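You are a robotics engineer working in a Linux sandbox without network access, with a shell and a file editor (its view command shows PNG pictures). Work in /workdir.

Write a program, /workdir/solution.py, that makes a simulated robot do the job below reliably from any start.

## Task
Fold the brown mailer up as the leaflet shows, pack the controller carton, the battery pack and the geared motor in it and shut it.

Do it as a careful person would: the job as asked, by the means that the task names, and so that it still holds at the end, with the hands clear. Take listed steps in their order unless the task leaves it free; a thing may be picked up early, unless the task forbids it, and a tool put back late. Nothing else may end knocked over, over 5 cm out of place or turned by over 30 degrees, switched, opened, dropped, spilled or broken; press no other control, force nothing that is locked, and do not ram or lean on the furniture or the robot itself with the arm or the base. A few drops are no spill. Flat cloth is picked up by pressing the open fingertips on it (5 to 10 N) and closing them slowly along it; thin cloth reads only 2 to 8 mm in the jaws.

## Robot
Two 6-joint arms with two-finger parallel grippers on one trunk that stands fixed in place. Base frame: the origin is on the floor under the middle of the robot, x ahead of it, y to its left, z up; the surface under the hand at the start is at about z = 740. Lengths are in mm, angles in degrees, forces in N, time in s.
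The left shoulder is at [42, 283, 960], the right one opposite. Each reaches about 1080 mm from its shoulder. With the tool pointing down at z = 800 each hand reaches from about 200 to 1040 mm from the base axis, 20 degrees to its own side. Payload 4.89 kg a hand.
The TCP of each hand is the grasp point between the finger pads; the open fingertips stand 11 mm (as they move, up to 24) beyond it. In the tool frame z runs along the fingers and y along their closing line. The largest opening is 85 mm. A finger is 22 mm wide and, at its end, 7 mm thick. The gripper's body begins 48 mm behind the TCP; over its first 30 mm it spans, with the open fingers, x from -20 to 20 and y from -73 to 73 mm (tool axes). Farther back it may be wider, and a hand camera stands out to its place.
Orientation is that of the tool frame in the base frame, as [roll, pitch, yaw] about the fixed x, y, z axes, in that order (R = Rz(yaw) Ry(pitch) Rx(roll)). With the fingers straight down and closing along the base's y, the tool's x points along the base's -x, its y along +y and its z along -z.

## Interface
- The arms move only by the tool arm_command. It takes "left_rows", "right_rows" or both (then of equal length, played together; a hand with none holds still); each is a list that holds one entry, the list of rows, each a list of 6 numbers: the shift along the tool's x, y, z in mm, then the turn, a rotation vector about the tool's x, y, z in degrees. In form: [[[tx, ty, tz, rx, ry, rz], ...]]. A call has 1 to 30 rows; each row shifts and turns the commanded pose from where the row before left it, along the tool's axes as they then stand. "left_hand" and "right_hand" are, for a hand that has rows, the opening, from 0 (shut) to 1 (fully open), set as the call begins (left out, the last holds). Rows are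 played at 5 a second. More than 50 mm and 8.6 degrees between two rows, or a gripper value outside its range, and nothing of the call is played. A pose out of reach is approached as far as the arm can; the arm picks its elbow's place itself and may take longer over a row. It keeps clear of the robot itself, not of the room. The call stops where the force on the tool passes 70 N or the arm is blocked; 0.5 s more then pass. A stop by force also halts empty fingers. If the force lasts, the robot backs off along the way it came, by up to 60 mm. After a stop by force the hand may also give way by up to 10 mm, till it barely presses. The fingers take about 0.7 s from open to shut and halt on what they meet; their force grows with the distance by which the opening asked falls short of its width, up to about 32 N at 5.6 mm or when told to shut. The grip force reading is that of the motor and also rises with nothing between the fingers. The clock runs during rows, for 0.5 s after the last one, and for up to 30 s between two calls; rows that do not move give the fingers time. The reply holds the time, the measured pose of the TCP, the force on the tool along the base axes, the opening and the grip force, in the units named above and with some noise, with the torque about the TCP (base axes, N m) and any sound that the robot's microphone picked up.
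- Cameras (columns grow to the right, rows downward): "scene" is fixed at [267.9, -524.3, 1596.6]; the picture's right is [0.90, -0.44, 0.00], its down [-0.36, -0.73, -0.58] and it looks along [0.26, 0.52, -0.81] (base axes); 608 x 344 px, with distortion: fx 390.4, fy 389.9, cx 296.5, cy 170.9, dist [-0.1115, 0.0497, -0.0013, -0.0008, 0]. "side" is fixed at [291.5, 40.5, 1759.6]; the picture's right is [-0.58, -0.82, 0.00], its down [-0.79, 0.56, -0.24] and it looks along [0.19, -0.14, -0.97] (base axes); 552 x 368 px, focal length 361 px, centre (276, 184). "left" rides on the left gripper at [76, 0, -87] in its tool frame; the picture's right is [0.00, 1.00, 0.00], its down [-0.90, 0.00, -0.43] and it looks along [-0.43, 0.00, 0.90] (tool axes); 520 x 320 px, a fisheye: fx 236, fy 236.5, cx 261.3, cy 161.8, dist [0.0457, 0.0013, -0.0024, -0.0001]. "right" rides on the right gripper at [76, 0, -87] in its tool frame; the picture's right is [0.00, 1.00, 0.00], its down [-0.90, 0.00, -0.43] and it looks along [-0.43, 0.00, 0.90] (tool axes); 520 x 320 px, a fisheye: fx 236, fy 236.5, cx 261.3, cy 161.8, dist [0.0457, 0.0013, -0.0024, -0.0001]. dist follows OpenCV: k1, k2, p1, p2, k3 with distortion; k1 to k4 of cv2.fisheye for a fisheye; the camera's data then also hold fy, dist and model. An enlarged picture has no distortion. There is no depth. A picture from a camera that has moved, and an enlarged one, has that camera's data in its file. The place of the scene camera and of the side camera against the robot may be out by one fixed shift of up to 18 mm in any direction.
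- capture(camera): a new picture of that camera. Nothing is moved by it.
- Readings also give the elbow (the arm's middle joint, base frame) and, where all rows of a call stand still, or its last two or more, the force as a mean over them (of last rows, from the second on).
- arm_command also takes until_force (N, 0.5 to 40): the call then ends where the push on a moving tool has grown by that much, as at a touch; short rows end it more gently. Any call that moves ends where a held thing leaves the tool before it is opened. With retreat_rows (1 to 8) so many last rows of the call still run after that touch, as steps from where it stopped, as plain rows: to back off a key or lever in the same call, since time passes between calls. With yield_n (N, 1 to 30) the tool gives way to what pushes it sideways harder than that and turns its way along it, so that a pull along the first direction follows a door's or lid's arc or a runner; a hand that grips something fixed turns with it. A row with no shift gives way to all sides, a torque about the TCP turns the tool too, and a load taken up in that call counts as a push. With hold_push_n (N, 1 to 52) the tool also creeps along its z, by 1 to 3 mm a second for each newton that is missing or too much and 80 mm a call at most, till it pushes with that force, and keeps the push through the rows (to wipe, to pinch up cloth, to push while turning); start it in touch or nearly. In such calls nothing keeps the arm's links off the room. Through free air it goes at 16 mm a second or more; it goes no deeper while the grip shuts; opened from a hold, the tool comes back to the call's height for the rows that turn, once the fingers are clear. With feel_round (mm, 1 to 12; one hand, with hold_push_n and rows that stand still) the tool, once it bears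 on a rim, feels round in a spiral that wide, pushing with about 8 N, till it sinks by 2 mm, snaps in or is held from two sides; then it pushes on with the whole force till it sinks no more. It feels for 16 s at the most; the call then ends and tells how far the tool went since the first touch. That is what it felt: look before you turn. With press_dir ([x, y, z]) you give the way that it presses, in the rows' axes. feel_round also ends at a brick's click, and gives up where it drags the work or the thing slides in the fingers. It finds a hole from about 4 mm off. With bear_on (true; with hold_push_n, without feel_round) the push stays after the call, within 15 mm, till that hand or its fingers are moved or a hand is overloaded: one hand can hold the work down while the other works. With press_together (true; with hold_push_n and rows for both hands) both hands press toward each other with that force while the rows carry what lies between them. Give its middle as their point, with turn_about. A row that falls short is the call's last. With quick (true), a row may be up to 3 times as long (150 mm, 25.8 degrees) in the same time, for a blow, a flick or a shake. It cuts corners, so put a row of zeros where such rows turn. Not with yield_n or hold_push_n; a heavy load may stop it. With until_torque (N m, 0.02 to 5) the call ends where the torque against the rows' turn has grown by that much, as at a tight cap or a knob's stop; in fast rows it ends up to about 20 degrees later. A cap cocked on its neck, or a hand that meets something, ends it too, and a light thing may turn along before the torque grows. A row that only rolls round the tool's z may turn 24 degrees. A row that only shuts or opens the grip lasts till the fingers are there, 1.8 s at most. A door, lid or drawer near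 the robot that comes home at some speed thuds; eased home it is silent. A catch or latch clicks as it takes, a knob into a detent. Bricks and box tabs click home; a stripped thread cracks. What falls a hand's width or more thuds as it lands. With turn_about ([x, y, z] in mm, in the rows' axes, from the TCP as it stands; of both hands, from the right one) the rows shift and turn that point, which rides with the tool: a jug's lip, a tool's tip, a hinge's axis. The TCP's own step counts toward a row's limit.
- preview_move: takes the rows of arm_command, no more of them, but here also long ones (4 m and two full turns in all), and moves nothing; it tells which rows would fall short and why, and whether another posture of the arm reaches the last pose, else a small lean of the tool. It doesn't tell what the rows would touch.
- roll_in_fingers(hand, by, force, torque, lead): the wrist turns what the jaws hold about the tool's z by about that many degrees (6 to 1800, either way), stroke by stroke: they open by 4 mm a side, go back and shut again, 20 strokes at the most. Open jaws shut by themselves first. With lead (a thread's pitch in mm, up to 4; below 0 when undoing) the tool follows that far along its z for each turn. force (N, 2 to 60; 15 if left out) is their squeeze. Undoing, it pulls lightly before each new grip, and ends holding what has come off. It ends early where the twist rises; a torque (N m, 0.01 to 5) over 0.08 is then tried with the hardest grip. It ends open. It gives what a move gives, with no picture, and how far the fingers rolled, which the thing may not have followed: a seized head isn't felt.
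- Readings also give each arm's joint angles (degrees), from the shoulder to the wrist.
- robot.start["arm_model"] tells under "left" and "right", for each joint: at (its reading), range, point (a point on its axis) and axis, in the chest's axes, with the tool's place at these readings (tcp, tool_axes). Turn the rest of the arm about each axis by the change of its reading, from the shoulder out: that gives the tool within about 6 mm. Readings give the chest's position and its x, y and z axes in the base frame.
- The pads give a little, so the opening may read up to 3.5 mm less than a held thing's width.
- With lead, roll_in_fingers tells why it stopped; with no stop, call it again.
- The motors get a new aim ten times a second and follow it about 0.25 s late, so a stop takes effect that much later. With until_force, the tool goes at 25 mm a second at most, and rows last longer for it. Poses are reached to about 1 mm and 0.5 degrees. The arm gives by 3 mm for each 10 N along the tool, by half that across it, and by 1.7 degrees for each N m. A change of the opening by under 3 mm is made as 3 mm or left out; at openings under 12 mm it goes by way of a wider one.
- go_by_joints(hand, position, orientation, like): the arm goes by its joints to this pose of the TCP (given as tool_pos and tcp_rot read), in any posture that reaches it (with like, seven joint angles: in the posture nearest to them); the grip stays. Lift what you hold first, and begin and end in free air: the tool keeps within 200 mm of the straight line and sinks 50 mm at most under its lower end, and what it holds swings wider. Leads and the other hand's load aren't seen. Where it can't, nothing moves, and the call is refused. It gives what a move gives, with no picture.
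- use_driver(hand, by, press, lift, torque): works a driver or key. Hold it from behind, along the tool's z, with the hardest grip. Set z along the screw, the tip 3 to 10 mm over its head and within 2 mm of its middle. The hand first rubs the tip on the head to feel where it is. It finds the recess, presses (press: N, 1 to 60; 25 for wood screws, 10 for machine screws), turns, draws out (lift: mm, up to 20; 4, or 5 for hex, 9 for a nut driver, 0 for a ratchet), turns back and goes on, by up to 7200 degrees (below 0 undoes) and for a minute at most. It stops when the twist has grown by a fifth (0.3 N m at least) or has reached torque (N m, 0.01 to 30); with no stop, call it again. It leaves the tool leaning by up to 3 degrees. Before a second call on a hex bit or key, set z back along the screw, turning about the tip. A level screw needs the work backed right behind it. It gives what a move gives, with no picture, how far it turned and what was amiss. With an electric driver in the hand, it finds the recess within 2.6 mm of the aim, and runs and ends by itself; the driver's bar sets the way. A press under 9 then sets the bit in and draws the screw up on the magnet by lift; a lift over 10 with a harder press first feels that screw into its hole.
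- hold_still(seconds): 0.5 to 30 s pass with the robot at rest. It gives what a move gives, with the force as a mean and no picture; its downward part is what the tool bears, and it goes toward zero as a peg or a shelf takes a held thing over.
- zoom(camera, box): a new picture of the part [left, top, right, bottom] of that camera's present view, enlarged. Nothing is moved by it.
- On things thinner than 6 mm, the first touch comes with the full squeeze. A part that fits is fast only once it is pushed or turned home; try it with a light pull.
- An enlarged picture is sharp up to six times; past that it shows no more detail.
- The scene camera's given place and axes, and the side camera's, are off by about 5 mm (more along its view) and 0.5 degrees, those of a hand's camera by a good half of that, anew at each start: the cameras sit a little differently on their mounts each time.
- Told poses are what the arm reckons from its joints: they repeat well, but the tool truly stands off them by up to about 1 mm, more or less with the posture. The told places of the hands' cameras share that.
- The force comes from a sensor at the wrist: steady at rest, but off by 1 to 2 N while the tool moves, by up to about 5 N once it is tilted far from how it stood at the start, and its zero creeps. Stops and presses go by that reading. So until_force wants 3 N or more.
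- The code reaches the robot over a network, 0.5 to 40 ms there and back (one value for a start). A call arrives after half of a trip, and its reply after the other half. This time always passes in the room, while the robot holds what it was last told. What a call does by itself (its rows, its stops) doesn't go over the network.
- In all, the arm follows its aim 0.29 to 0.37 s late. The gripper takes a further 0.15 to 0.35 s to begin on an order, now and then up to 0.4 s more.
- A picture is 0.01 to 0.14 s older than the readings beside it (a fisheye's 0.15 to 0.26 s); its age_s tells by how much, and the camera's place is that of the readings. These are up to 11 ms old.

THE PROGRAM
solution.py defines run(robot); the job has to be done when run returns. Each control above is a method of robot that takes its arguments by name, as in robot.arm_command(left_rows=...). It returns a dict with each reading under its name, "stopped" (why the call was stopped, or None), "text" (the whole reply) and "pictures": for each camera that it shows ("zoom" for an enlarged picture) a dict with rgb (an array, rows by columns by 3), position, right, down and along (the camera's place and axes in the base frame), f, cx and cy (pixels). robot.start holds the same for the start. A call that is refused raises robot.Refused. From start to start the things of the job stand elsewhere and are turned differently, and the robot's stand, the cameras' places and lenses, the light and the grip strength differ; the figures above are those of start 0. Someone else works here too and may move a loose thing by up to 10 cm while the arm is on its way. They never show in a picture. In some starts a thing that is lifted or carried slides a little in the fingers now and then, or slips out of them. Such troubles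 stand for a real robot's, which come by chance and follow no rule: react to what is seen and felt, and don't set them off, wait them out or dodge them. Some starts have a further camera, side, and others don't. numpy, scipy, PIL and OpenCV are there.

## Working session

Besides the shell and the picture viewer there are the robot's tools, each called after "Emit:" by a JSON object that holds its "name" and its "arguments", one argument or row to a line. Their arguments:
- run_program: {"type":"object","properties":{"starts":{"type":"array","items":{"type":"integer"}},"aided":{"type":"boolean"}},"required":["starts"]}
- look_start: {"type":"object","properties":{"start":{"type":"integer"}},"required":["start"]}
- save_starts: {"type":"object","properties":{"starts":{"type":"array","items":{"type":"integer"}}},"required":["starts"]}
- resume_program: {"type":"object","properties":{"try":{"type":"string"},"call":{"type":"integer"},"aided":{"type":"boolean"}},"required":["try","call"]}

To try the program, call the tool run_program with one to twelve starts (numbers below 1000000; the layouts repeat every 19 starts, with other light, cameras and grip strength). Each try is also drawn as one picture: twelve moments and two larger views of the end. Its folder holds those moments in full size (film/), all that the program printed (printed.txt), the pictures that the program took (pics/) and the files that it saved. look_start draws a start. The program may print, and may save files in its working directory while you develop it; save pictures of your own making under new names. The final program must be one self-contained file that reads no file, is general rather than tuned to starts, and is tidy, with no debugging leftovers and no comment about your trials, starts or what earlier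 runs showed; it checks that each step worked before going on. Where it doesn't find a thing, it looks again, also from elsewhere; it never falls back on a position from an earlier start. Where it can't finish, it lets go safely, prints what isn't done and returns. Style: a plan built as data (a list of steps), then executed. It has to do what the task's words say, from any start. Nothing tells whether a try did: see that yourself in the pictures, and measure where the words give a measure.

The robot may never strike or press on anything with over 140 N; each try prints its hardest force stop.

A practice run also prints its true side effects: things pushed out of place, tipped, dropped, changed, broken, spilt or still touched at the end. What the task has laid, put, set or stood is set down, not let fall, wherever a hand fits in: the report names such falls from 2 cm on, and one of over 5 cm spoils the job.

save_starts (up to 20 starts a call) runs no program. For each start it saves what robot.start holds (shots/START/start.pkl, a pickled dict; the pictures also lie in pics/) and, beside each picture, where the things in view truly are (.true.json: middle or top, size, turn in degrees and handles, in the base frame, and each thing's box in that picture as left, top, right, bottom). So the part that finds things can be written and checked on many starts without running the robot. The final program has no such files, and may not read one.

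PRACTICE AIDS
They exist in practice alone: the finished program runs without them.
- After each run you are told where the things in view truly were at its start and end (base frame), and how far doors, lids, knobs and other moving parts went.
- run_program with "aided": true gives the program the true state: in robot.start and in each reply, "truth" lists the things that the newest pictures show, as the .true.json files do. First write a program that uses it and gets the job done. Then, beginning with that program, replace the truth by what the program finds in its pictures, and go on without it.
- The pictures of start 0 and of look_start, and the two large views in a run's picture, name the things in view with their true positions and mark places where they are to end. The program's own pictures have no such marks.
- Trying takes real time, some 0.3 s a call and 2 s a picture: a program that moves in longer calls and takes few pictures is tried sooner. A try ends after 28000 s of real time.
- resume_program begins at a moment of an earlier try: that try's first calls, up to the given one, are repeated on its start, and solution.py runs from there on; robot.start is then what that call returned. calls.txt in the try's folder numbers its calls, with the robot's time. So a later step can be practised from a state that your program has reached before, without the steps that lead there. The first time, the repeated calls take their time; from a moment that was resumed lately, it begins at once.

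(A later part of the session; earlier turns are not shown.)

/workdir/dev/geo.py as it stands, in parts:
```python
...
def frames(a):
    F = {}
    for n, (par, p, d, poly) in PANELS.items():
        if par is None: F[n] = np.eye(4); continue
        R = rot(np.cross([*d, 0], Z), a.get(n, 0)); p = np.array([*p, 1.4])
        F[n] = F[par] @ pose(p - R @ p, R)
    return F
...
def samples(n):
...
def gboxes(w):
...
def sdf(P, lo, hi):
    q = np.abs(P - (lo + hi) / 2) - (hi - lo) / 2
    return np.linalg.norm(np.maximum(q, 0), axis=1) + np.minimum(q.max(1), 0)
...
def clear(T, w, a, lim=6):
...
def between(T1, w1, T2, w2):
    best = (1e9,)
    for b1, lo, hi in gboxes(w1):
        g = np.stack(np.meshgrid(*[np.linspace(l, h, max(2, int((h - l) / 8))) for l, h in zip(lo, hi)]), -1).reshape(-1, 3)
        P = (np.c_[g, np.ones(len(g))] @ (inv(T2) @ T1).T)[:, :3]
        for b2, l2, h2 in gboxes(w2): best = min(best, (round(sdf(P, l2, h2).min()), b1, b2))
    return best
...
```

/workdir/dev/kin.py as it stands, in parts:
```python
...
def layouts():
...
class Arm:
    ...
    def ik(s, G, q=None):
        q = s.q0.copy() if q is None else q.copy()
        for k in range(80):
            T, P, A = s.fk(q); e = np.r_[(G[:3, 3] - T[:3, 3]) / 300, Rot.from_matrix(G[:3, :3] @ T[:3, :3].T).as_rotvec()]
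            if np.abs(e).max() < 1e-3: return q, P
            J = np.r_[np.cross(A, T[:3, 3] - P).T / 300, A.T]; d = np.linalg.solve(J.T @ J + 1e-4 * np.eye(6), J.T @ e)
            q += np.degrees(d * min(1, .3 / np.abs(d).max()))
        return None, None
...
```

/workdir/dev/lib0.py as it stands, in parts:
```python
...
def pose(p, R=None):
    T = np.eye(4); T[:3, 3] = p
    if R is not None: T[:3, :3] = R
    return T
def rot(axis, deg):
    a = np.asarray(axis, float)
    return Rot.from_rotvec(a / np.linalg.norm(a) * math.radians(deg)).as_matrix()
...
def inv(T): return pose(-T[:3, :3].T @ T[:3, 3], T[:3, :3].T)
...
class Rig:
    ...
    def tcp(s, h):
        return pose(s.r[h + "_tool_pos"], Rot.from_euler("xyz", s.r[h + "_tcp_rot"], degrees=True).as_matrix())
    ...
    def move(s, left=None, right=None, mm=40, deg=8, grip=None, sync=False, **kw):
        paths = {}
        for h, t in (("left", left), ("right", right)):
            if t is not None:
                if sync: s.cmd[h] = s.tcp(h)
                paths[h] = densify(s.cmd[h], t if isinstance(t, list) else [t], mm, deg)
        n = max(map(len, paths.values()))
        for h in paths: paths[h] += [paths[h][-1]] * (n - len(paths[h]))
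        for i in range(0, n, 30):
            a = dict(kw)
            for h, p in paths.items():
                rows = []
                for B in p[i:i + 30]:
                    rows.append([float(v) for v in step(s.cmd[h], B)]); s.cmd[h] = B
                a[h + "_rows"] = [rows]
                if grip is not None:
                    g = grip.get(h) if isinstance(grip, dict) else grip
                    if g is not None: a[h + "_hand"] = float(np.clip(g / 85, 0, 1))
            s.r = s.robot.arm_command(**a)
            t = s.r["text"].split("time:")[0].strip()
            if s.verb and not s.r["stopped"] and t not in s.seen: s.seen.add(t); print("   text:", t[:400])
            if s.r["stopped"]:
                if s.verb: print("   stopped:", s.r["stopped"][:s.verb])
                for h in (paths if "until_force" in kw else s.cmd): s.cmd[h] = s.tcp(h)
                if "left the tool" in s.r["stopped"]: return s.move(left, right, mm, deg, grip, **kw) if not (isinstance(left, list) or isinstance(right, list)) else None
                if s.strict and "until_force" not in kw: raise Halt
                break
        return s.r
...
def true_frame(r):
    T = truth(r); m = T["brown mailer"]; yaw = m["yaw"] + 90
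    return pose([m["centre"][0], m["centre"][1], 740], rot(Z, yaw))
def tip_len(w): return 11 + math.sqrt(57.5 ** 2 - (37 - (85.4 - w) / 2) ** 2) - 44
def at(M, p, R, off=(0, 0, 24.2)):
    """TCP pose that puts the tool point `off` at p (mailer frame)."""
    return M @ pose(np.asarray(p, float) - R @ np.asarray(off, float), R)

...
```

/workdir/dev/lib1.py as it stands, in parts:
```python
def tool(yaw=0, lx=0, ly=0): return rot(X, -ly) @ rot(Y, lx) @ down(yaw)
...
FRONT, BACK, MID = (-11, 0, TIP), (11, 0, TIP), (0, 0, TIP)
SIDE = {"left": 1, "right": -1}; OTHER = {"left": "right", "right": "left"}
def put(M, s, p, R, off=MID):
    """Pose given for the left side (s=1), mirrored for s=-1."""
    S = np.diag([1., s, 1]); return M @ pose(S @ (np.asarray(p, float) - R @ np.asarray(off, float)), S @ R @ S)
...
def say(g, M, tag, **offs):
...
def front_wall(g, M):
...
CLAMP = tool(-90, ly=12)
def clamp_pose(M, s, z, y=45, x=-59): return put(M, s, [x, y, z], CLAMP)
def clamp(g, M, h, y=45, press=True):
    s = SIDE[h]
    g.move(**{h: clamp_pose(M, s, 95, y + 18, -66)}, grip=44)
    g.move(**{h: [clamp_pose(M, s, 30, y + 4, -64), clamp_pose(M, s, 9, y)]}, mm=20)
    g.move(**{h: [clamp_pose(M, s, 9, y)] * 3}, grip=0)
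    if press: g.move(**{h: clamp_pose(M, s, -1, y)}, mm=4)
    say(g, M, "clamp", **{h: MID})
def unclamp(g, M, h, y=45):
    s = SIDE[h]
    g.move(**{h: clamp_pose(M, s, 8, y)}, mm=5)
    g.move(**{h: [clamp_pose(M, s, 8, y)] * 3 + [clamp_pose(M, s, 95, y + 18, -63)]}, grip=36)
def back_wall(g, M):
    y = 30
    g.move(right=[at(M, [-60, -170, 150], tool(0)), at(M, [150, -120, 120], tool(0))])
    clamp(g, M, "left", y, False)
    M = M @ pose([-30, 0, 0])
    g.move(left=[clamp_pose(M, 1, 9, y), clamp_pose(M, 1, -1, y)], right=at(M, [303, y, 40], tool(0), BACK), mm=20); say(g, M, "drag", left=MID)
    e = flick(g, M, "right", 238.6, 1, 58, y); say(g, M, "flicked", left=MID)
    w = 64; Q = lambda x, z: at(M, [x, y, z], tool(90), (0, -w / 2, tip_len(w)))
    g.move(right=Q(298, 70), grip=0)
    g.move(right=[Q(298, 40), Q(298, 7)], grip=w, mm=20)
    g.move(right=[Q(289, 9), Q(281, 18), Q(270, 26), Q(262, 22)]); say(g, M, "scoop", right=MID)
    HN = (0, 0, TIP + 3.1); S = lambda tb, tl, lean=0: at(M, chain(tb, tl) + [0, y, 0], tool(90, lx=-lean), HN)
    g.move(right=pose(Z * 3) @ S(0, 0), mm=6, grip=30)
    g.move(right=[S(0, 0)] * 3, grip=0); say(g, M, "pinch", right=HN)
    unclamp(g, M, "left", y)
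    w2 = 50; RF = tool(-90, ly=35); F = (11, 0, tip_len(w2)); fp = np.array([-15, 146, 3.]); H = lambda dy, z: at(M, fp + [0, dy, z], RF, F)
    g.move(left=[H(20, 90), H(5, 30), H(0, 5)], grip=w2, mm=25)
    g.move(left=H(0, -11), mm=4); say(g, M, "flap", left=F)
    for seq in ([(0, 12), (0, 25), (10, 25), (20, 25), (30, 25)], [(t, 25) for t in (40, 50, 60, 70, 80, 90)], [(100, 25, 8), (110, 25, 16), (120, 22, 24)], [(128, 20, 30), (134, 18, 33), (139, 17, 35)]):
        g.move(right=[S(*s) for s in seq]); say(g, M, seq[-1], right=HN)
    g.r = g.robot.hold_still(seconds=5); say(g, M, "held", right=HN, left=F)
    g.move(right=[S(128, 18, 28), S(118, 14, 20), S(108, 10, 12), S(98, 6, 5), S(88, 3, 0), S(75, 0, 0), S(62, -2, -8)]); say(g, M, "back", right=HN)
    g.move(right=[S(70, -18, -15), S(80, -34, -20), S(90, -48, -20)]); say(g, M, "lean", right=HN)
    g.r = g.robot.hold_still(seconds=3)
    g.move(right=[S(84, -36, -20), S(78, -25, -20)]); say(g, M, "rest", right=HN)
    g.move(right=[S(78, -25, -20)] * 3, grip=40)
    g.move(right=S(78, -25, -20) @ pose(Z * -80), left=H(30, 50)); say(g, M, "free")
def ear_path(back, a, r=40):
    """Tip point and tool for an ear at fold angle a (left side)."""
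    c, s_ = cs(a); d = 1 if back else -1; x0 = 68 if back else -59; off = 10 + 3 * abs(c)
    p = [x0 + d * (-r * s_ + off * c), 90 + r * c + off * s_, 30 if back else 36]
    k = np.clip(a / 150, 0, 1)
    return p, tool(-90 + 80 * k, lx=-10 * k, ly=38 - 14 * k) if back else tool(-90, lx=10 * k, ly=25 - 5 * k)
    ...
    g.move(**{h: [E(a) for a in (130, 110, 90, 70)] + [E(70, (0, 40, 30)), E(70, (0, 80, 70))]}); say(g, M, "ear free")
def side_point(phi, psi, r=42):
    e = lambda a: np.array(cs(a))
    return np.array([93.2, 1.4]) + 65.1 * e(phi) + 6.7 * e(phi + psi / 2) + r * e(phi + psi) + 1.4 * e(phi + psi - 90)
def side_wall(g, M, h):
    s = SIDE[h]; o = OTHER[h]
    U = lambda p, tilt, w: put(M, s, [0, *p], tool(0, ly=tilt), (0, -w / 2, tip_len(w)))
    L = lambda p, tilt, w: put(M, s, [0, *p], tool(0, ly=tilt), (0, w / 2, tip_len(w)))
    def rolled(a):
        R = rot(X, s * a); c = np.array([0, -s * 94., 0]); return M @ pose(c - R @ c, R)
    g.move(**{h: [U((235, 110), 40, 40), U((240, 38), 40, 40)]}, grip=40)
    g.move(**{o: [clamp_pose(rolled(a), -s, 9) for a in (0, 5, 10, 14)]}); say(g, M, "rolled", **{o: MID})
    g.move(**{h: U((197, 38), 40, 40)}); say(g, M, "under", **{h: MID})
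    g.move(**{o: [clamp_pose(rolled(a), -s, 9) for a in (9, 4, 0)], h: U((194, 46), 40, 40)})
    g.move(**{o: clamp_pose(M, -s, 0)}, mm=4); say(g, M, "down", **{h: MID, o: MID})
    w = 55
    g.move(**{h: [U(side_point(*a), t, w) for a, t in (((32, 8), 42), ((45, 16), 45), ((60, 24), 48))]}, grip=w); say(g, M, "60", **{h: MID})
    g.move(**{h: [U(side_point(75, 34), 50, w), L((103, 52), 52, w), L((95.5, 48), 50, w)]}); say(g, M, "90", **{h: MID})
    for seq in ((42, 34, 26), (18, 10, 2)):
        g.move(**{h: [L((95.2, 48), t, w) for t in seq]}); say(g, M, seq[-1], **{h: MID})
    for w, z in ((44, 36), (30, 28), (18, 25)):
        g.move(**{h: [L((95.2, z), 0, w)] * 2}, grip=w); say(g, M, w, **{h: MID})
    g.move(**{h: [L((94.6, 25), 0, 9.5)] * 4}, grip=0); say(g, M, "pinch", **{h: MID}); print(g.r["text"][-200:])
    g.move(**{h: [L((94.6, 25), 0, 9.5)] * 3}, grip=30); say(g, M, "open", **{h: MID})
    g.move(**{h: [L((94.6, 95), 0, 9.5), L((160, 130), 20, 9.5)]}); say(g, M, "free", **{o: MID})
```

```bash
cd /workdir/dev; cat > t3.py <<'E'
from kin import *
exec(open('lib1.py').read())
L=layouts(); st=L[15][2]; A={h:Arm(st,h) for h in SIDE}
def el(h,T):
    q,P=A[h].ik(T)
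    return '---' if q is None else f"{q[2]:3.0f}"
P={'hold':(0,[35,30,3],tool(90,ly=40)),'push':(0,[-130,-28,0],tool(0)),'clamp':(1,[-59,45,9],CLAMP),'flap':(1,[-15,146,3],tool(-90,ly=35)),'sweep':(1,[-94,-30,92],tool(-90,lx=-35)),
 'be45':(1,[81,138,30],tool(0,-12,45)),'be20':(1,[81,138,30],tool(0,-12,20)),'fe25':(1,[-85,125,36],tool(0,12,25)),'fe0':(1,[-85,125,36],tool(0,12,0)),'sw40':(1,[0,240,38],tool(0,0,40)),'sw0':(1,[0,240,38],tool(0,0,0)),'wr50':(1,[0,76,68],tool(0,-15,50))}
print('   '+' '.join(f'{k:7s}' for k in P))
for i,(M,T,s) in L.items():
    print(f'{i:2d}',' '.join('/'.join(el(h,put(M@pose([-30*d,0,0]),SIDE[h],p,R)) for h in SIDE) for d,p,R in P.values()), f"{(M@[-160,0,0,1])[0]:.0f}")
E
python t3.py
```

```text
   hold    push    clamp   flap    sweep   be45    be20    fe25    fe0     sw40    sw0     wr50   
 0 130/143 115/137 131/150 150/159 119/142 145/154 137/150 145/156 130/147 156/153 141/152 151/168 221
 1 154/130 127/131 147/140 ---/145 121/141 176/139 162/137 167/144 148/136 ---/140 163/140 169/154 183
 2 109/104  90/124 109/124 131/116  95/142 126/109 118/111 125/118 109/118 141/106 122/114 129/126 417
 3 144/128 125/126 143/137 166/145 126/135 161/139 152/135 158/142 142/133 168/141 154/138 165/152 230
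 4 101/102  43/149  80/131 115/100 ---/165 119/ 90 108/106 106/110  87/124 133/ 78 109/108 105/107 390
 5 117/142 137/109 137/131 126/161 154/101 119/160 123/150 129/153 131/134 115/183 126/151 136/152 269
 6 135/129 110/138 130/144 156/142 108/150 153/135 143/136 149/142 131/139 170/133 146/139 151/151 249
 7 119/147 116/133 127/149 137/167 126/134 132/162 127/155 135/161 124/147 137/164 130/157 143/172 246
 8 101/ 75  93/ 96 107/ 97 123/ 92 104/116 117/ 84 110/ 84 119/ 93 105/ 91 128/ 85 114/ 88 125/103 528
 9 104/147 114/127 119/145 120/169 129/127 113/165 111/155 119/161 114/145 114/170 115/157 128/168 300
10 134/125 149/ 97 152/118 143/146 162/ 95 136/143 140/134 146/139 146/120 132/162 143/137 152/140 244
11 119/139 132/113 136/133 131/160 147/110 125/157 126/147 132/152 130/134 122/177 129/150 141/154 277
12 114/158 118/134 126/153 131/--- 130/130 124/--- 121/166 129/170 122/153 127/--- 125/166 138/177 227
13 139/130 109/141 131/146 159/141 105/155 157/135 147/136 151/142 133/141 ---/131 149/139 152/150 229
14 104/131 134/ 96 128/119 111/149 155/ 88 103/149 110/139 116/141 122/123  97/168 113/141 121/141 352
15 125/140 109/140 126/150 146/155 113/147 141/149 133/147 141/153 125/146 154/147 137/149 145/164 241
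16 149/139 126/133 145/145 172/156 123/139 168/150 157/146 163/152 145/142 171/151 159/148 168/163 169
17 133/143 138/116 146/136 146/164 149/112 140/162 139/151 146/156 141/138 138/176 142/153 155/158 208
18 136/137 131/120 143/137 152/158 139/123 147/153 142/145 149/152 140/137 148/163 145/148 160/158 226
```

```bash
cd /workdir/dev; python - <<'E'
s=open('lib1.py').read()
s=s.replace("""S(88, 3, 0), S(75, 0, 0), S(62, -2, -8)]); say(g, M, "back", right=HN)
    g.move(right=[S(70, -18, -15), S(80, -34, -20), S(90, -48, -20)]); say(g, M, "lean", right=HN)
    g.r = g.robot.hold_still(seconds=3)
    g.move(right=[S(84, -36, -20), S(78, -25, -20)]); say(g, M, "rest", right=HN)
    g.move(right=[S(78, -25, -20)] * 3, grip=40)
    g.move(right=S(78, -25, -20) @ pose(Z * -80), left=H(30, 50)); say(g, M, "free")""",
"""S(88, 3, 0), S(84, 0, 0)]); say(g, M, "back", right=HN)
    g.move(right=[S(84, 0)] * 3, grip=40)
    g.move(right=pose(Z * 80) @ S(84, 0), left=H(30, 50)); say(g, M, "free")""")
open('lib1.py','w').write(s)
s=open('lib0.py').read()
s=s.replace("""            t = s.r["text"].split("time:")[0].strip()
            if s.verb and not s.r["stopped"] and t not in s.seen: s.seen.add(t); print("   text:", t[:400])
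""","""            if "out of reach" in s.r["text"]:
                print([t for t in s.r["text"].split("\\n") if "out of reach" in t]); raise Halt
""")
open('lib0.py','w').write(s)
E
cat > t4.py <<'E'
from geo import *
exec(open('lib1.py').read())
def gap(T,w,a,n):
    F=frames(a); P=(samples(n)@(inv(T)@F[n]).T)[:,:3]
    return min(sdf(P,lo,hi).min()-1.4 for b,lo,hi in gboxes(w) if b in('tip','fing','link'))
M=np.eye(4); TC=clamp_pose(M,-1,9)
for back,R in ((1,tool(0,-12,45)),(0,tool(0,10,25))):
  for a in (-10,0,30,60,90,120,150,165):
    bw={-10:76,0:76,30:85,60:86,90:80}.get(a,74)
    ang={'fw':90,'bw':bw if back else 76,'l':12,'lbe' if back else 'lfe':a, **({} if back else {'lbe':85})}
    n='lbe' if back else 'lfe'; F=frames(ang)[n]; d=1 if back else -1
    c=(F@[d*(59+26),90+40,1.4,1])[:3]; nrm=-F[:3,2].copy(); nrm[2]=0; c[2]=26
    for off in np.arange(40,-20,-.5):
        T=put(M,1,c+nrm*off,R)
        if gap(T,0,ang,n)<0: break
    print(back,a,c+nrm*off,off,clear(T,0,ang,10),between(T,0,TC,3)[0])
E
python t4.py
```

```text
1 -10 [ 98.3 124.6  26. ] 27.5 lbe/fing:-0 lbe/link:5 llw/link:-6 llw/palm:5 llw/knuck:-6 173
1 0 [ 89.1 130.   26. ] 24.5 lbe/tip:9 lbe/fing:-0 lbe/link:6 llw/link:-2 llw/knuck:-1 172
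1 30 [ 53.9 131.9  26. ] 14.5 lbe/tip:0 lbe/fing:-0 llw/link:2 llw/knuck:2 158
1 60 [ 32. 120.  26.] 11.5 lbe/tip:0 lbe/fing:-0 139
1 90 [24.1 97.  26. ] 7.0 lbe/tip:-0 lbe/fing:-0 115
1 120 [28.5 77.8 26. ] 9.0 lbe/tip:-0 lbe/fing:2 98
1 150 [37.4 61.1 26. ] 11.5 lbe/tip:-0 lbe/fing:3 llw/aux:8 86
1 165 [45.5 54.3 26. ] 11.5 bw/tip:7 bw/fing:9 lfe/cam:10 lbe/tip:-0 lbe/fing:3 llw/aux:-0 85
0 -10 [-86.1 125.8  26. ] 20.5 lfe/tip:6 lfe/fing:-0 lfe/link:1 108
0 0 [-76.5 130.   26. ] 17.5 lfe/tip:4 lfe/fing:-0 lfe/link:3 112
0 30 [-52.4 132.4  26. ] 15.5 lfe/tip:1 lfe/fing:-0 lfe/link:7 115
0 60 [-31.4 122.1  26. ] 14.0 lfe/tip:2 lfe/fing:-0 lfe/link:10 107
0 90 [-19. 100.  26.] 10.0 lfe/tip:2 lfe/fing:-0 lfe/link:10 86
0 120 [-18.4  80.4  26. ] 12.0 lfe/tip:1 lfe/fing:-0 lfe/link:10 67
0 150 [-27.7  61.9  26. ] 13.0 lfe/tip:-0 lfe/fing:0 lfe/link:9 47
0 165 [-37.1  54.5  26. ] 12.0 fw/tip:10 lfe/tip:-0 lfe/fing:-0 lfe/link:6 39
```

```bash
cd /workdir/dev; python - <<'E'
s=open('lib1.py').read()
a=s.index("def ear_path"); b=s.index("def side_point")
s=s[:a]+'''EARS = {1: (tool(0, -12, 45), [(102, 141), (88, 139), (54, 134), (32, 120), (24, 97), (28.5, 78), (38, 60)]),
        0: (tool(0, 10, 25), [(-92, 130), (-76, 130), (-52, 132), (-31, 122), (-19, 100), (-18.4, 80), (-27.7, 62)])}
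def ear(g, M, h, back):
    s = SIDE[h]; R, path = EARS[back]; E = lambda p, d=(0, 0, 0): put(M, s, np.add([*p, 26], d), R)
    g.move(**{h: [E(path[0], (0, 60, 80)), E(path[0], (0, 25, 8)), E(path[0])]}, grip=0)
    g.move(**{h: [E(p) for p in path[1:4]]}, mm=16); say(g, M, "ear 60", **{h: MID})
    g.move(**{h: [E(p) for p in path[4:]]}, mm=16)
    g.r = g.robot.hold_still(seconds=4); say(g, M, "ear held", **{h: MID})
    g.move(**{h: [E(p) for p in path[-2:2:-1]] + [E(path[3], (0, 30, 20)), E(path[3], (0, 70, 80))]}, mm=20); say(g, M, "ear free")
'''+s[b:]
s=s.replace("put(M, s, [0, *p], tool(0, ly=tilt)","put(M, s, [-3, *p], tool(0, -13, tilt)")
open('lib1.py','w').write(s)
E
cat > e13.py <<'E'
def main(g):
    M = true_frame(g.r)
    front_wall(g, M); back_wall(g, true_frame(g.r))
    M = true_frame(g.r)
    g.move(right=[put(M, -1, [60, 150, 280], tool(-45, ly=10)), put(M, -1, [80, 220, 130], tool(0, -12, 45))], left=put(M, 1, [-66, 120, 120], CLAMP))
    clamp(g, M, "left")
    ear(g, M, "right", 1); ear(g, M, "right", 0)
    unclamp(g, M, "left"); g.move(left=put(M, 1, [-20, 220, 130], tool(0, -12, 45)))
    M = true_frame(g.r)
    clamp(g, M, "right")
    ear(g, M, "left", 1); ear(g, M, "left", 0)
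    side_wall(g, M, "left")
E
cat lib0.py lib1.py e13.py > ../solution.py
```

```text
(no output)
```

Emit:
{"name": "run_program", "arguments": {
  "starts": [2],
  "aided": true
}}

```text
start 2: the program ran to its end; ended at 197 s after 104 calls; force stops 0; side effects: kit mailer front is still touched; picture: runs/028_start2/film.png
truly, at the start (base frame, mm): brown mailer middle [572.0, -88.0, 741.0], turned -75.0 degrees; controller carton middle [687.0, -424.0, 749.0], turned -174.0 degrees; brown mailer inside top [576.0, -87.0, 743.0], turned -75.0 degrees; battery pack middle [575.0, 381.0, 749.0], turned 36.0 degrees; geared motor middle [817.0, 127.0, 749.0], turned 99.0 degrees; brown mailer right wall top middle [615.0, -244.0, 741.0], turned to 0.0 degrees (shut 90.0, open 0.0); brown mailer right inner wall middle [624.0, -278.0, 741.0], turned to 0.0 degrees (shut 90.0, open 0.0); brown mailer right outer wall middle [605.0, -210.0, 741.0], turned to -0.0 degrees (shut 90.0, open 0.0); brown mailer right front ear middle [516.0, -224.0, 741.0], turned to -0.0 degrees (shut 90.0, open 0.0); brown mailer right back ear middle [690.0, -176.0, 741.0], turned to 0.0 degrees (shut 90.0, open 0.0); brown mailer front wall middle [484.0, -113.0, 741.0], turned to 0.0 degrees (shut 90.0, open 0.0); brown mailer right lid wing middle [775.0, -142.0, 741.0], turned to 0.0 degrees (shut 90.0, open 0.0); brown mailer back wall middle [660.0, -64.0, 741.0], turned to -0.0 degrees (shut 90.0, open 0.0); brown mailer left inner wall middle [519.0, 102.0, 741.0], turned to 0.0 degrees (shut 90.0, open 0.0); brown mailer left back ear middle [628.0, 48.0, 741.0], turned to 0.0 degrees (shut 90.0, open 0.0); brown mailer left wall top middle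 [529.0, 68.0, 741.0], turned to 0.0 degrees (shut 90.0, open 0.0)
truly, at the end (base frame, mm): brown mailer middle [551.0, -90.0, 741.0], turned -75.0 degrees; controller carton middle [687.0, -424.0, 749.0], turned -174.0 degrees; brown mailer inside top [555.0, -89.0, 743.0], turned -75.0 degrees; battery pack middle [575.0, 381.0, 749.0], turned 36.0 degrees; geared motor middle [817.0, 127.0, 749.0], turned 99.0 degrees; brown mailer right front ear middle [543.0, -187.0, 773.0], turned to 87.0 degrees (shut 90.0, open 0.0); brown mailer left inner wall middle [522.0, 18.0, 818.0], turned to 64.0 degrees (shut 90.0, open 0.0); brown mailer front wall middle [494.0, -106.0, 774.0], turned to 89.3 degrees (shut 90.0, open 0.0); brown mailer left wall top middle [515.0, 41.0, 795.0], turned to 26.2 degrees (shut 90.0, open 0.0); brown mailer left front ear middle [495.0, -10.0, 773.0], turned to 86.1 degrees (shut 90.0, open 0.0); brown mailer left lid wing middle [609.0, 35.0, 860.0], turned to 0.4 degrees (shut 90.0, open 0.0); brown mailer left outer wall middle [521.0, 20.0, 767.0], turned to 50.1 degrees (shut 90.0, open 0.0); brown mailer right outer wall middle [584.0, -212.0, 742.0], turned to 0.6 degrees (shut 90.0, open 0.0); brown mailer left back ear middle [570.0, 11.0, 780.0], turned to 84.6 degrees (shut 90.0, open 0.0); brown mailer right back ear middle [618.0, -168.0, 780.0], turned to 83.7 degrees (shut 90.0, open 0.0); brown mailer right wall top middle [593.0, -246.0, 742.0], turned to 0.8 degrees (shut 90.0, open 0.0)
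truly, parts that move: brown mailer right wall top turns from 90 (shut) to 0 (open) degrees: 0 at the start, 0 to 0.9 on the way, 0.8 at the end; brown mailer right inner wall turns from 90 (shut) to 0 (open) degrees: 0 at the start, 0 to 0.3 on the way, 0.3 at the end; brown mailer right outer wall turns from 90 (shut) to 0 (open) degrees: -0 at the start, -0 to 12.7 on the way, 0.6 at the end; brown mailer right front ear turns from 90 (shut) to 0 (open) degrees: -0 at the start, -6.5 to 151.4 on the way, 87 at the end; brown mailer right back ear turns from 90 (shut) to 0 (open) degrees: 0 at the start, -1.2 to 147.3 on the way, 83.7 at the end; brown mailer front wall turns from 90 (shut) to 0 (open) degrees: 0 at the start, 0 to 138 on the way, 89.3 at the end; brown mailer right lid wing turns from 90 (shut) to 0 (open) degrees: 0 at the start, 0 to 0.1 on the way, 0.1 at the end; brown mailer back wall turns from 90 (shut) to 0 (open) degrees: -0 at the start, -0.1 to 136.4 on the way, 70.6 at the end
 | bw=68 fw=90 rbe=84 rfe=87 @-0,-1,1,-0 t0
152 ear 60 l(32,120,26) e[0 0 0] F[1 0 2] w0 | bw=88 fw=90 lbe=58 rbe=84 rfe=87 @1,-1,2,-0 t0
158 ear held l(38,60,27) e[0 0 1] F[-1  0  2] w0 | bw=70 fw=90 lbe=147 l=12 rbe=84 rfe=87 @1,-0,2,-0 t0
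161 ear free | bw=70 fw=90 lbe=85 rbe=84 rfe=87 @1,-0,2,-0 t0
165 ear 60 l(-30,123,26) e[1 1 0] F[-2  1  2] w0 | bw=70 fw=90 lbe=85 lfe=56 rbe=84 rfe=87 @1,-0,2,-0 t0
171 ear held l(-27,62,26) e[0 0 0] F[0 1 3] w0 | bw=70 fw=90 lbe=85 lfe=149 rbe=84 rfe=87 @1,-0,2,-0 t0
174 ear free | bw=70 fw=90 lfe=86 rbe=84 rfe=87 @1,-0,2,-0 t0
178 rolled r(-58,-50,20) e[ 1 -1  0] F[1 0 1] w3 | bw=70 fw=90 lfe=86 rbe=84 rfe=87 row=13 @-0,-4,24,-0 t13
179 under l(-2,214,26) e[1 2 2] F[1 9 3] w40 | bw=70 fw=90 lfe=86 liw=11 low=-7 lwt=11 rbe=84 rfe=87 row=12 @0,-7,22,-0 t12
181 down l(-2,209,32) e[0 0 0] F[0 1 1] w40 r(-58,-45,8) e[1 0 8] F[-4 -1 22] w3 | bw=70 fw=90 lbe=85 lfe=86 liw=8 low=27 lwt=9 rbe=84 rfe=87 @1,-0,2,-0 t0
183 60 l(-1,150,83) e[1 1 0] F[-1  0  2] w55 | fw=90 lbe=85 lfe=88 liw=6 low=68 lwt=6 rbe=84 rfe=87 @1,-0,2,-0 t0
184 90 l(-1,75,67) e[1 1 1] F[0 2 3] w55 | fw=90 lbe=96 lfe=90 liw=14 low=90 lwt=43 rbe=84 rfe=87 @1,-0,2,-0 t0
186 26 l(-1,69,58) e[1 0 1] F[0 1 3] w55 | bw=70 fw=90 lbe=99 lfe=90 liw=32 low=90 lwt=56 rbe=84 rfe=87 @1,-0,1,-0 t0
187 2 l(-1,68,45) e[1 0 0] F[1 1 2] w55 | bw=69 fw=90 lbe=94 lfe=90 liw=78 low=90 lwt=38 rbe=84 rfe=87 @1,-0,1,-0 t0
189 44 l(-2,72,39) e[ 1 -1  5] F[-2 -1 13] w46 | bw=70 fw=90 lbe=89 lfe=90 liw=102 low=89 lwt=27 rbe=84 rfe=87 @1,-0,1,-0 t0
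190 30 l(-2,74,38) e[ 1 -6 10] F[ -1 -14  21] w41 | bw=70 fw=90 lbe=89 lfe=90 liw=110 low=90 lwt=23 rbe=84 rfe=87 @1,-0,1,-0 t0
191 18 l(-2,76,38) e[  1 -10  13] F[  0 -25  24] w41 | bw=70 fw=90 lbe=89 lfe=90 liw=110 low=90 lwt=23 rbe=84 rfe=87 @1,1,1,-0 t0
193 pinch l(-2,79,38) e[  1 -11  13] F[ -1 -27  22] w39 | bw=70 fw=90 lbe=89 lfe=90 liw=111 low=90 lwt=23 rbe=84 rfe=87 @2,3,1,-0 t0
240.1, -382.1, 1342.9]
left joints allow a turn about the tool's z of: [220.0, -120.0]
chest position: [-0.5, -0.1, 960.0]
chest axes: [[1.0, 0.0, 0.0006], [0.0, 1.0, 0.0002], [-0.0006, -0.0002, 1.0]]
195 open l(-2,78,39) e[  1 -12  13] F[ 0 -3  0] w40 | bw=71 fw=89 lbe=89 lfe=90 liw=111 low=90 lwt=23 rbe=84 rfe=87 @2,3,2,1 t0
   stopped: stopped in row 3 (left hand): the held thing left the tool; the commanded pose is now the measured one
197 free r(-57,-42,8) e[0 0 0] F[ 0 -1  3] w3 | fw=89 lbe=85 lfe=86 liw=64 low=50 lwt=26 rbe=84 rfe=87 @2,3,1,-0 t0
```

```bash
cd /workdir/dev; tail -3 ../runs/028_start2/calls.txt; cat >> lib1.py <<'E'
def hinge(p, axis, a):
    R = rot(axis, a); p = np.asarray(p, float); return pose(p - R @ p, R)
def ear_grip(M, s, bw, d=(0, 0, 0)):
    """Pose that pinches the folded back ear with the back wall at bw."""
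    H = hinge([59, 0, 1.4], Y, 90 - bw); T = H @ at(np.eye(4), [32, 90.5, 17], tool(0, -28))
    return put(M, s, T[:3, 3] + d, T[:3, :3], (0, 0, 0))
def hold_ear(g, M, h):
    s = SIDE[h]; G = lambda *a: ear_grip(M, s, *a)
    g.move(**{h: [G(72, (-10, 10, 110))]}, grip=40)
    g.move(**{h: [G(72, (-5, 2, 40)), G(72)]}, mm=20)
    g.move(**{h: [G(72)] * 3}, grip=0); say(g, M, "ear pinch", **{h: MID})
    g.move(**{h: [G(a) for a in (78, 84, 90)]}); say(g, M, "upright", **{h: MID})
    g.move(**{h: G(90, (0, 0, -8))}, mm=4); say(g, M, "pressed", **{h: MID})
def wrap(g, M, h):
    s = SIDE[h]; o = OTHER[h]
    U = lambda p, tilt, w: put(M, s, [-3, *p], tool(0, -13, tilt), (0, -w / 2, tip_len(w)))
    L = lambda p, tilt, w: put(M, s, [-3, *p], tool(0, -13, tilt), (0, w / 2, tip_len(w)))
    w = 55
    g.move(**{h: [L((200, 130), 40, w), L((165, 48), 40, w)]}, grip=w)
    g.move(**{h: [L((125, 45), 40, w), L((103, 48), 40, w), L((95.5, 48), 36, w)]}, mm=15); say(g, M, "90", **{h: MID})
    for seq in ((30, 22), (15, 8, 2)):
        g.move(**{h: [L((95.2, 48), t, w) for t in seq]}); say(g, M, seq[-1], **{h: MID, o: MID})
    for w, z in ((44, 36), (30, 28), (18, 25)):
        g.move(**{h: [L((95.2, z), 0, w)] * 2}, grip=w); say(g, M, w, **{h: MID})
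    g.move(**{h: [L((94.6, 25), 0, 9.5)] * 4}, grip=0); say(g, M, "pinch", **{h: MID, o: MID})
    g.move(**{h: [L((94.6, 25), 0, 9.5)] * 3}, grip=30); say(g, M, "open", **{h: MID})
    g.move(**{h: [L((94.6, 95), 0, 9.5), L((160, 130), 20, 9.5)]}); say(g, M, "free", **{o: MID})
E
cat > e14.py <<'E'
def main(g):
    M = true_frame(g.r)
    g.move(left=put(M, 1, [0, 200, 150], tool(0, -13, 40)))
    unclamp(g, M, "right"); M = true_frame(g.r)
    hold_ear(g, M, "right")
    wrap(g, M, "left")
E
cat lib0.py lib1.py e14.py > ../solution.py
```

```text
102 193.3 s arm_command
103 194.9 s arm_command
104 196.6 s arm_command
```

Emit:
{"name": "resume_program", "arguments": {
  "try": "runs/028_start2",
  "call": 104,
  "aided": true
}}

```text
start 2: the program ran to its end; ended at 225 s after 18 calls; force stops 0; side effects: kit mailer right back ear is still touched; picture: runs/029_start2/film.png
truly, at the start (base frame, mm): brown mailer middle [572.0, -88.0, 741.0], turned -75.0 degrees; controller carton middle [687.0, -424.0, 749.0], turned -174.0 degrees; brown mailer inside top [576.0, -87.0, 743.0], turned -75.0 degrees; battery pack middle [575.0, 381.0, 749.0], turned 36.0 degrees; geared motor middle [817.0, 127.0, 749.0], turned 99.0 degrees; brown mailer right wall top middle [615.0, -244.0, 741.0], turned to 0.0 degrees (shut 90.0, open 0.0); brown mailer right inner wall middle [624.0, -278.0, 741.0], turned to 0.0 degrees (shut 90.0, open 0.0); brown mailer right outer wall middle [605.0, -210.0, 741.0], turned to -0.0 degrees (shut 90.0, open 0.0); brown mailer right front ear middle [516.0, -224.0, 741.0], turned to -0.0 degrees (shut 90.0, open 0.0); brown mailer right back ear middle [690.0, -176.0, 741.0], turned to 0.0 degrees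 (shut 90.0, open 0.0); brown mailer front wall middle [484.0, -113.0, 741.0], turned to 0.0 degrees (shut 90.0, open 0.0); brown mailer right lid wing middle [775.0, -142.0, 741.0], turned to 0.0 degrees (shut 90.0, open 0.0); brown mailer back wall middle [660.0, -64.0, 741.0], turned to -0.0 degrees (shut 90.0, open 0.0); brown mailer left inner wall middle [519.0, 102.0, 741.0], turned to 0.0 degrees (shut 90.0, open 0.0); brown mailer left back ear middle [628.0, 48.0, 741.0], turned to 0.0 degrees (shut 90.0, open 0.0); brown mailer left wall top middle [529.0, 68.0, 741.0], turned to 0.0 degrees (shut 90.0, open 0.0)
truly, at the end (base frame, mm): brown mailer middle [553.0, -89.0, 742.0], turned -76.0 degrees; controller carton middle [687.0, -424.0, 749.0], turned -174.0 degrees; brown mailer inside top [557.0, -88.0, 743.0], turned -76.0 degrees; battery pack middle [575.0, 381.0, 749.0], turned 36.0 degrees; geared motor middle [817.0, 127.0, 749.0], turned 99.0 degrees; brown mailer right back ear middle [607.0, -168.0, 773.0], turned to 88.7 degrees (shut 90.0, open 0.0); brown mailer right outer wall middle [584.0, -211.0, 742.0], turned to 0.4 degrees (shut 90.0, open 0.0); brown mailer right front ear middle [539.0, -186.0, 777.0], turned to 86.9 degrees (shut 90.0, open 0.0); brown mailer right wall top middle [593.0, -245.0, 742.0], turned to 0.8 degrees (shut 90.0, open 0.0); brown mailer left lid wing middle [575.0, 27.0, 864.0], turned to -0.3 degrees (shut 90.0, open 0.0); brown mailer right lid wing middle [628.0, -179.0, 864.0], turned to 0.1 degrees (shut 90.0, open 0.0); brown mailer left inner wall middle [527.0, 16.0, 815.0], turned to 70.1 degrees (shut 90.0, open 0.0); brown mailer back wall middle [611.0, -74.0, 774.0], turned to 90.0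 degrees (shut 90.0, open 0.0); brown mailer left wall top middle [520.0, 42.0, 796.0], turned to 28.4 degrees (shut 90.0, open 0.0); brown mailer right inner wall middle [602.0, -280.0, 743.0], turned to 0.3 degrees (shut 90.0, open 0.0); brown mailer front wall middle [491.0, -104.0, 773.0], turned to 80.3 degrees (shut 90.0, open 0.0)
truly, parts that move: brown mailer right wall top turns from 90 (shut) to 0 (open) degrees: 0 at the start, 0 to 0.9 on the way, 0.8 at the end; brown mailer right inner wall turns from 90 (shut) to 0 (open) degrees: 0 at the start, 0 to 0.3 on the way, 0.3 at the end; brown mailer right outer wall turns from 90 (shut) to 0 (open) degrees: -0 at the start, -0 to 12.7 on the way, 0.4 at the end; brown mailer right front ear turns from 90 (shut) to 0 (open) degrees: -0 at the start, -6.5 to 151.4 on the way, 86.9 at the end; brown mailer right back ear turns from 90 (shut) to 0 (open) degrees: 0 at the start, -1.2 to 147.3 on the way, 88.7 at the end; brown mailer front wall turns from 90 (shut) to 0 (open) degrees: 0 at the start, 0 to 138 on the way, 80.3 at the end; brown mailer right lid wing turns from 90 (shut) to 0 (open) degrees: 0 at the start, 0 to 0.1 on the way, 0.1 at the end; brown mailer back wall turns from 90 (shut) to 0 (open) degrees: -0 at the start, -0.1 to 136.4 on the way, 90 at the end
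208 ear pinch r(39,-91,24) e[ 0  0 -1] F[1 0 0] w3 | bw=71 fw=80 liw=64 lwt=26 l=11 rbe=90 rfe=87 @1,-1,2,-0 t0
210 upright r(32,-90,17) e[0 0 0] F[1 0 0] w3 | bw=88 fw=80 liw=64 l=11 rbe=89 rfe=87 @1,-0,2,-0 t0
211 pressed r(33,-90,16) e[1 0 7] F[-3 -1 15] w3 | bw=90 fw=80 liw=64 l=9 rbe=90 rfe=87 @1,-0,2,-0 t0
214 90 l(-2,71,61) e[0 0 0] F[-1  1  1] w55 | lbe=90 lfe=89 liw=64 low=89 lwt=28 rbe=90 rfe=87 @1,-0,2,-0 t0
215 22 l(-2,69,55) e[0 0 0] F[0 0 0] w55 r(33,-90,16) e[1 0 7] F[-2 -1 14] w3 | lbe=89 lfe=89 liw=68 low=88 lwt=30 rbe=90 rfe=87 @1,-0,2,-0 t0
216 2 l(-3,68,46) e[-1  0  1] F[0 0 0] w55 r(33,-90,15) e[1 0 6] F[-1  1 14] w3 | lbe=89 lfe=89 liw=81 low=88 lwt=36 rbe=90 rfe=87 @1,-1,2,1 t0
217 44 l(-3,73,35) e[0 0 1] F[0 0 1] w44 | lbe=90 lfe=89 liw=94 low=89 lwt=41 rbe=90 rfe=87 @1,-1,2,-0 t0
219 30 l(-3,80,28) e[0 0 1] F[ 0 -1  0] w30 | lbe=90 lfe=89 liw=108 low=89 lwt=45 rbe=90 rfe=87 @1,-1,2,1 t0
220 18 l(-3,86,26) e[ 0 -1  1] F[0 0 3] w18 | lbe=90 lfe=90 liw=121 low=90 lwt=46 rbe=90 rfe=87 @1,-0,1,-0 t0
222 pinch l(-3,90,26) e[0 0 0] F[0 0 0] w9 r(33,-90,15) e[1 0 6] F[-1  0 14] w3 | lbe=90 lfe=90 liw=123 low=90 lwt=56 rbe=90 rfe=87 @1,-0,2,-0 t0
223 open l(-4,90,26) e[-1  0  1] F[ 0 -2  2] w30 | lbe=90 lfe=90 liw=117 low=90 lwt=47 rbe=90 rfe=87 @1,-0,2,-0 t0
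225 free r(33,-90,15) e[1 1 6] F[-1  2 15] w3 | bw=90 fw=80 liw=70 lwt=28 rbe=89 rfe=87 @2,0,2,-1 t0
```

```bash
cd /workdir/dev; tail -5 ../runs/029_start2/calls.txt; cat > e15.py <<'E'
def main(g):
    M = true_frame(g.r); h = "left"; o = "right"; s = 1
    g.cmd[o] = pose([0, 0, -6]) @ g.cmd[o]
    T = g.tcp(h); print([t for t in g.r["text"].split("\n") if not t.startswith(("left", "right", "chest"))])
    for dz in (3, 6, 10, 15):
        g.move(left=[pose([0, 0, -dz]) @ T] * 2); say(g, M, dz, left=MID)
        print([t for t in g.r["text"].split("\n") if not t.startswith(("left", "right", "chest", "time"))])
    g.move(left=[g.tcp(h)] * 3, grip=30); say(g, M, "open", left=MID)
    g.move(left=pose([0, 0, 80]) @ T); say(g, M, "free", left=MID)
E
cat lib0.py lib1.py e15.py > ../solution.py
```

```text
118 218.9 s arm_command
119 220.1 s arm_command
120 221.5 s arm_command
121 223.3 s arm_command
122 224.9 s arm_command
```

Emit:
{"name": "resume_program", "arguments": {
  "try": "runs/029_start2",
  "call": 120,
  "aided": true
}}

```text
start 2: the program ran to its end; ended at 228 s after 6 calls; force stops 0; side effects: kit mailer right back ear is still touched; picture: runs/030_start2/film.png
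truly, at the start (base frame, mm): brown mailer middle [572.0, -88.0, 741.0], turned -75.0 degrees; controller carton middle [687.0, -424.0, 749.0], turned -174.0 degrees; brown mailer inside top [576.0, -87.0, 743.0], turned -75.0 degrees; battery pack middle [575.0, 381.0, 749.0], turned 36.0 degrees; geared motor middle [817.0, 127.0, 749.0], turned 99.0 degrees; brown mailer right wall top middle [615.0, -244.0, 741.0], turned to 0.0 degrees (shut 90.0, open 0.0); brown mailer right inner wall middle [624.0, -278.0, 741.0], turned to 0.0 degrees (shut 90.0, open 0.0); brown mailer right outer wall middle [605.0, -210.0, 741.0], turned to -0.0 degrees (shut 90.0, open 0.0); brown mailer right front ear middle [516.0, -224.0, 741.0], turned to -0.0 degrees (shut 90.0, open 0.0); brown mailer right back ear middle [690.0, -176.0, 741.0], turned to 0.0 degrees (shut 90.0, open 0.0); brown mailer front wall middle [484.0, -113.0, 741.0], turned to 0.0 degrees (shut 90.0, open 0.0); brown mailer right lid wing middle [775.0, -142.0, 741.0], turned to 0.0 degrees (shut 90.0, open 0.0); brown mailer back wall middle [660.0, -64.0, 741.0], turned to -0.0 degrees (shut 90.0, open 0.0); brown mailer left inner wall middle [519.0, 102.0, 741.0], turned to 0.0 degrees (shut 90.0, open 0.0); brown mailer left back ear middle [628.0, 48.0, 741.0], turned to 0.0 degrees (shut 90.0, open 0.0); brown mailer left wall top middle [529.0, 68.0, 741.0], turned to 0.0 degrees (shut 90.0, open 0.0)
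truly, at the end (base frame, mm): brown mailer middle [553.0, -89.0, 742.0], turned -76.0 degrees; controller carton middle [687.0, -424.0, 749.0], turned -174.0 degrees; brown mailer inside top [557.0, -88.0, 743.0], turned -76.0 degrees; battery pack middle [575.0, 381.0, 749.0], turned 36.0 degrees; geared motor middle [817.0, 127.0, 749.0], turned 99.0 degrees; brown mailer right back ear middle [607.0, -168.0, 772.0], turned to 88.9 degrees (shut 90.0, open 0.0); brown mailer right outer wall middle [584.0, -211.0, 742.0], turned to 0.4 degrees (shut 90.0, open 0.0); brown mailer right front ear middle [539.0, -187.0, 777.0], turned to 86.9 degrees (shut 90.0, open 0.0); brown mailer left inner wall middle [527.0, 14.0, 813.0], turned to 71.3 degrees (shut 90.0, open 0.0); brown mailer left lid wing middle [575.0, 26.0, 864.0], turned to -0.6 degrees (shut 90.0, open 0.0); brown mailer right wall top middle [593.0, -246.0, 742.0], turned to 0.8 degrees (shut 90.0, open 0.0); brown mailer left wall top middle [520.0, 41.0, 796.0], turned to 31.3 degrees (shut 90.0, open 0.0); brown mailer right lid wing middle [627.0, -180.0, 864.0], turned to 0.1 degrees (shut 90.0, open 0.0); brown mailer left front ear middle [494.0, -9.0, 777.0], turned to 86.0 degrees (shut 90.0, open 0.0); brown mailer back wall middle [610.0, -74.0, 774.0], turned to 90.4 degrees (shut 90.0, open 0.0); brown mailer left outer wall middle [525.0, 22.0, 767.0], turned to 51.5 degrees (shut 90.0, open 0.0)
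truly, parts that move: brown mailer right wall top turns from 90 (shut) to 0 (open) degrees: 0 at the start, 0 to 0.8 on the way, 0.8 at the end; brown mailer right inner wall turns from 90 (shut) to 0 (open) degrees: 0 at the start, 0 to 0.3 on the way, 0.3 at the end; brown mailer right outer wall turns from 90 (shut) to 0 (open) degrees: -0 at the start, -0 to 0.6 on the way, 0.4 at the end; brown mailer right front ear turns from 90 (shut) to 0 (open) degrees: -0 at the start, -0 to 87 on the way, 86.9 at the end; brown mailer right back ear turns from 90 (shut) to 0 (open) degrees: 0 at the start, 0 to 90.2 on the way, 88.9 at the end; brown mailer front wall turns from 90 (shut) to 0 (open) degrees: 0 at the start, 0 to 89.8 on the way, 79.9 at the end; brown mailer right lid wing turns from 90 (shut) to 0 (open) degrees: 0 at the start, 0 to 0.1 on the way, 0.1 at the end; brown mailer back wall turns from 90 (shut) to 0 (open) degrees: -0 at the start, -0 to 90.4 on the way, 90.4 at the end
['time: 221.5']
222 3 l(-4,90,25) e[0 0 3] F[-1  0  6] w9 | bw=90 lfe=90 liw=122 low=90 lwt=57 rbe=90 rfe=87 @0,0,1,-0 t0
[]
224 6 l(-4,90,25) e[0 0 6] F[-1  1 10] w9 | bw=90 lfe=90 liw=122 low=90 lwt=58 rbe=90 rfe=87 @0,0,1,-0 t0
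[]
224 10 l(-4,90,25) e[ 0  0 10] F[-2  3 19] w9 | bw=90 lfe=90 liw=121 low=90 lwt=58 rbe=90 rfe=87 @0,0,1,-0 t0
[]
226 15 l(-4,90,25) e[ 0  0 15] F[-4  6 30] w9 | bw=90 lfe=90 liw=121 low=90 lwt=59 rbe=90 rfe=87 @0,0,1,-0 t0
[]
227 open l(-5,90,25) e[0 0 0] F[ 0 -2 -1] w30 | bw=90 lfe=90 liw=115 low=90 lwt=50 rbe=90 rfe=87 @0,0,2,-0 t0
228 free l(-5,91,106) e[0 1 1] F[0 0 0] w30 | bw=90 lfe=86 liw=71 low=52 lwt=31 rbe=89 rfe=87 @1,1,2,-1 t0
```

```bash
cd /workdir/dev; tail -3 ../runs/026_start15/printed.txt | cut -c1-300; python - <<'E'
from PIL import Image, ImageDraw
W=Image.new('RGB',(5*365,4*207))
for i in range(19):
    im=Image.open(f'/workdir/shots/{i}/pics/000_scene.png').convert('RGB').resize((365,207),Image.LANCZOS)
    ImageDraw.Draw(im).text((4,4),str(i),fill=(255,255,0)); W.paste(im,((i%5)*365,(i//5)*207))
W.save('/workdir/pics/sheet.png')
E
```

```text
   stopped: stopped in row 6 (left hand): the arm was blocked (forearm o
2 halt l(223,511,332) e[0 0 0] F[ 0 -3  0] w85 r(157,-144,244) e[0 0 0] F[0 1 0] w85 |  @0,-0,1,0 t0
```

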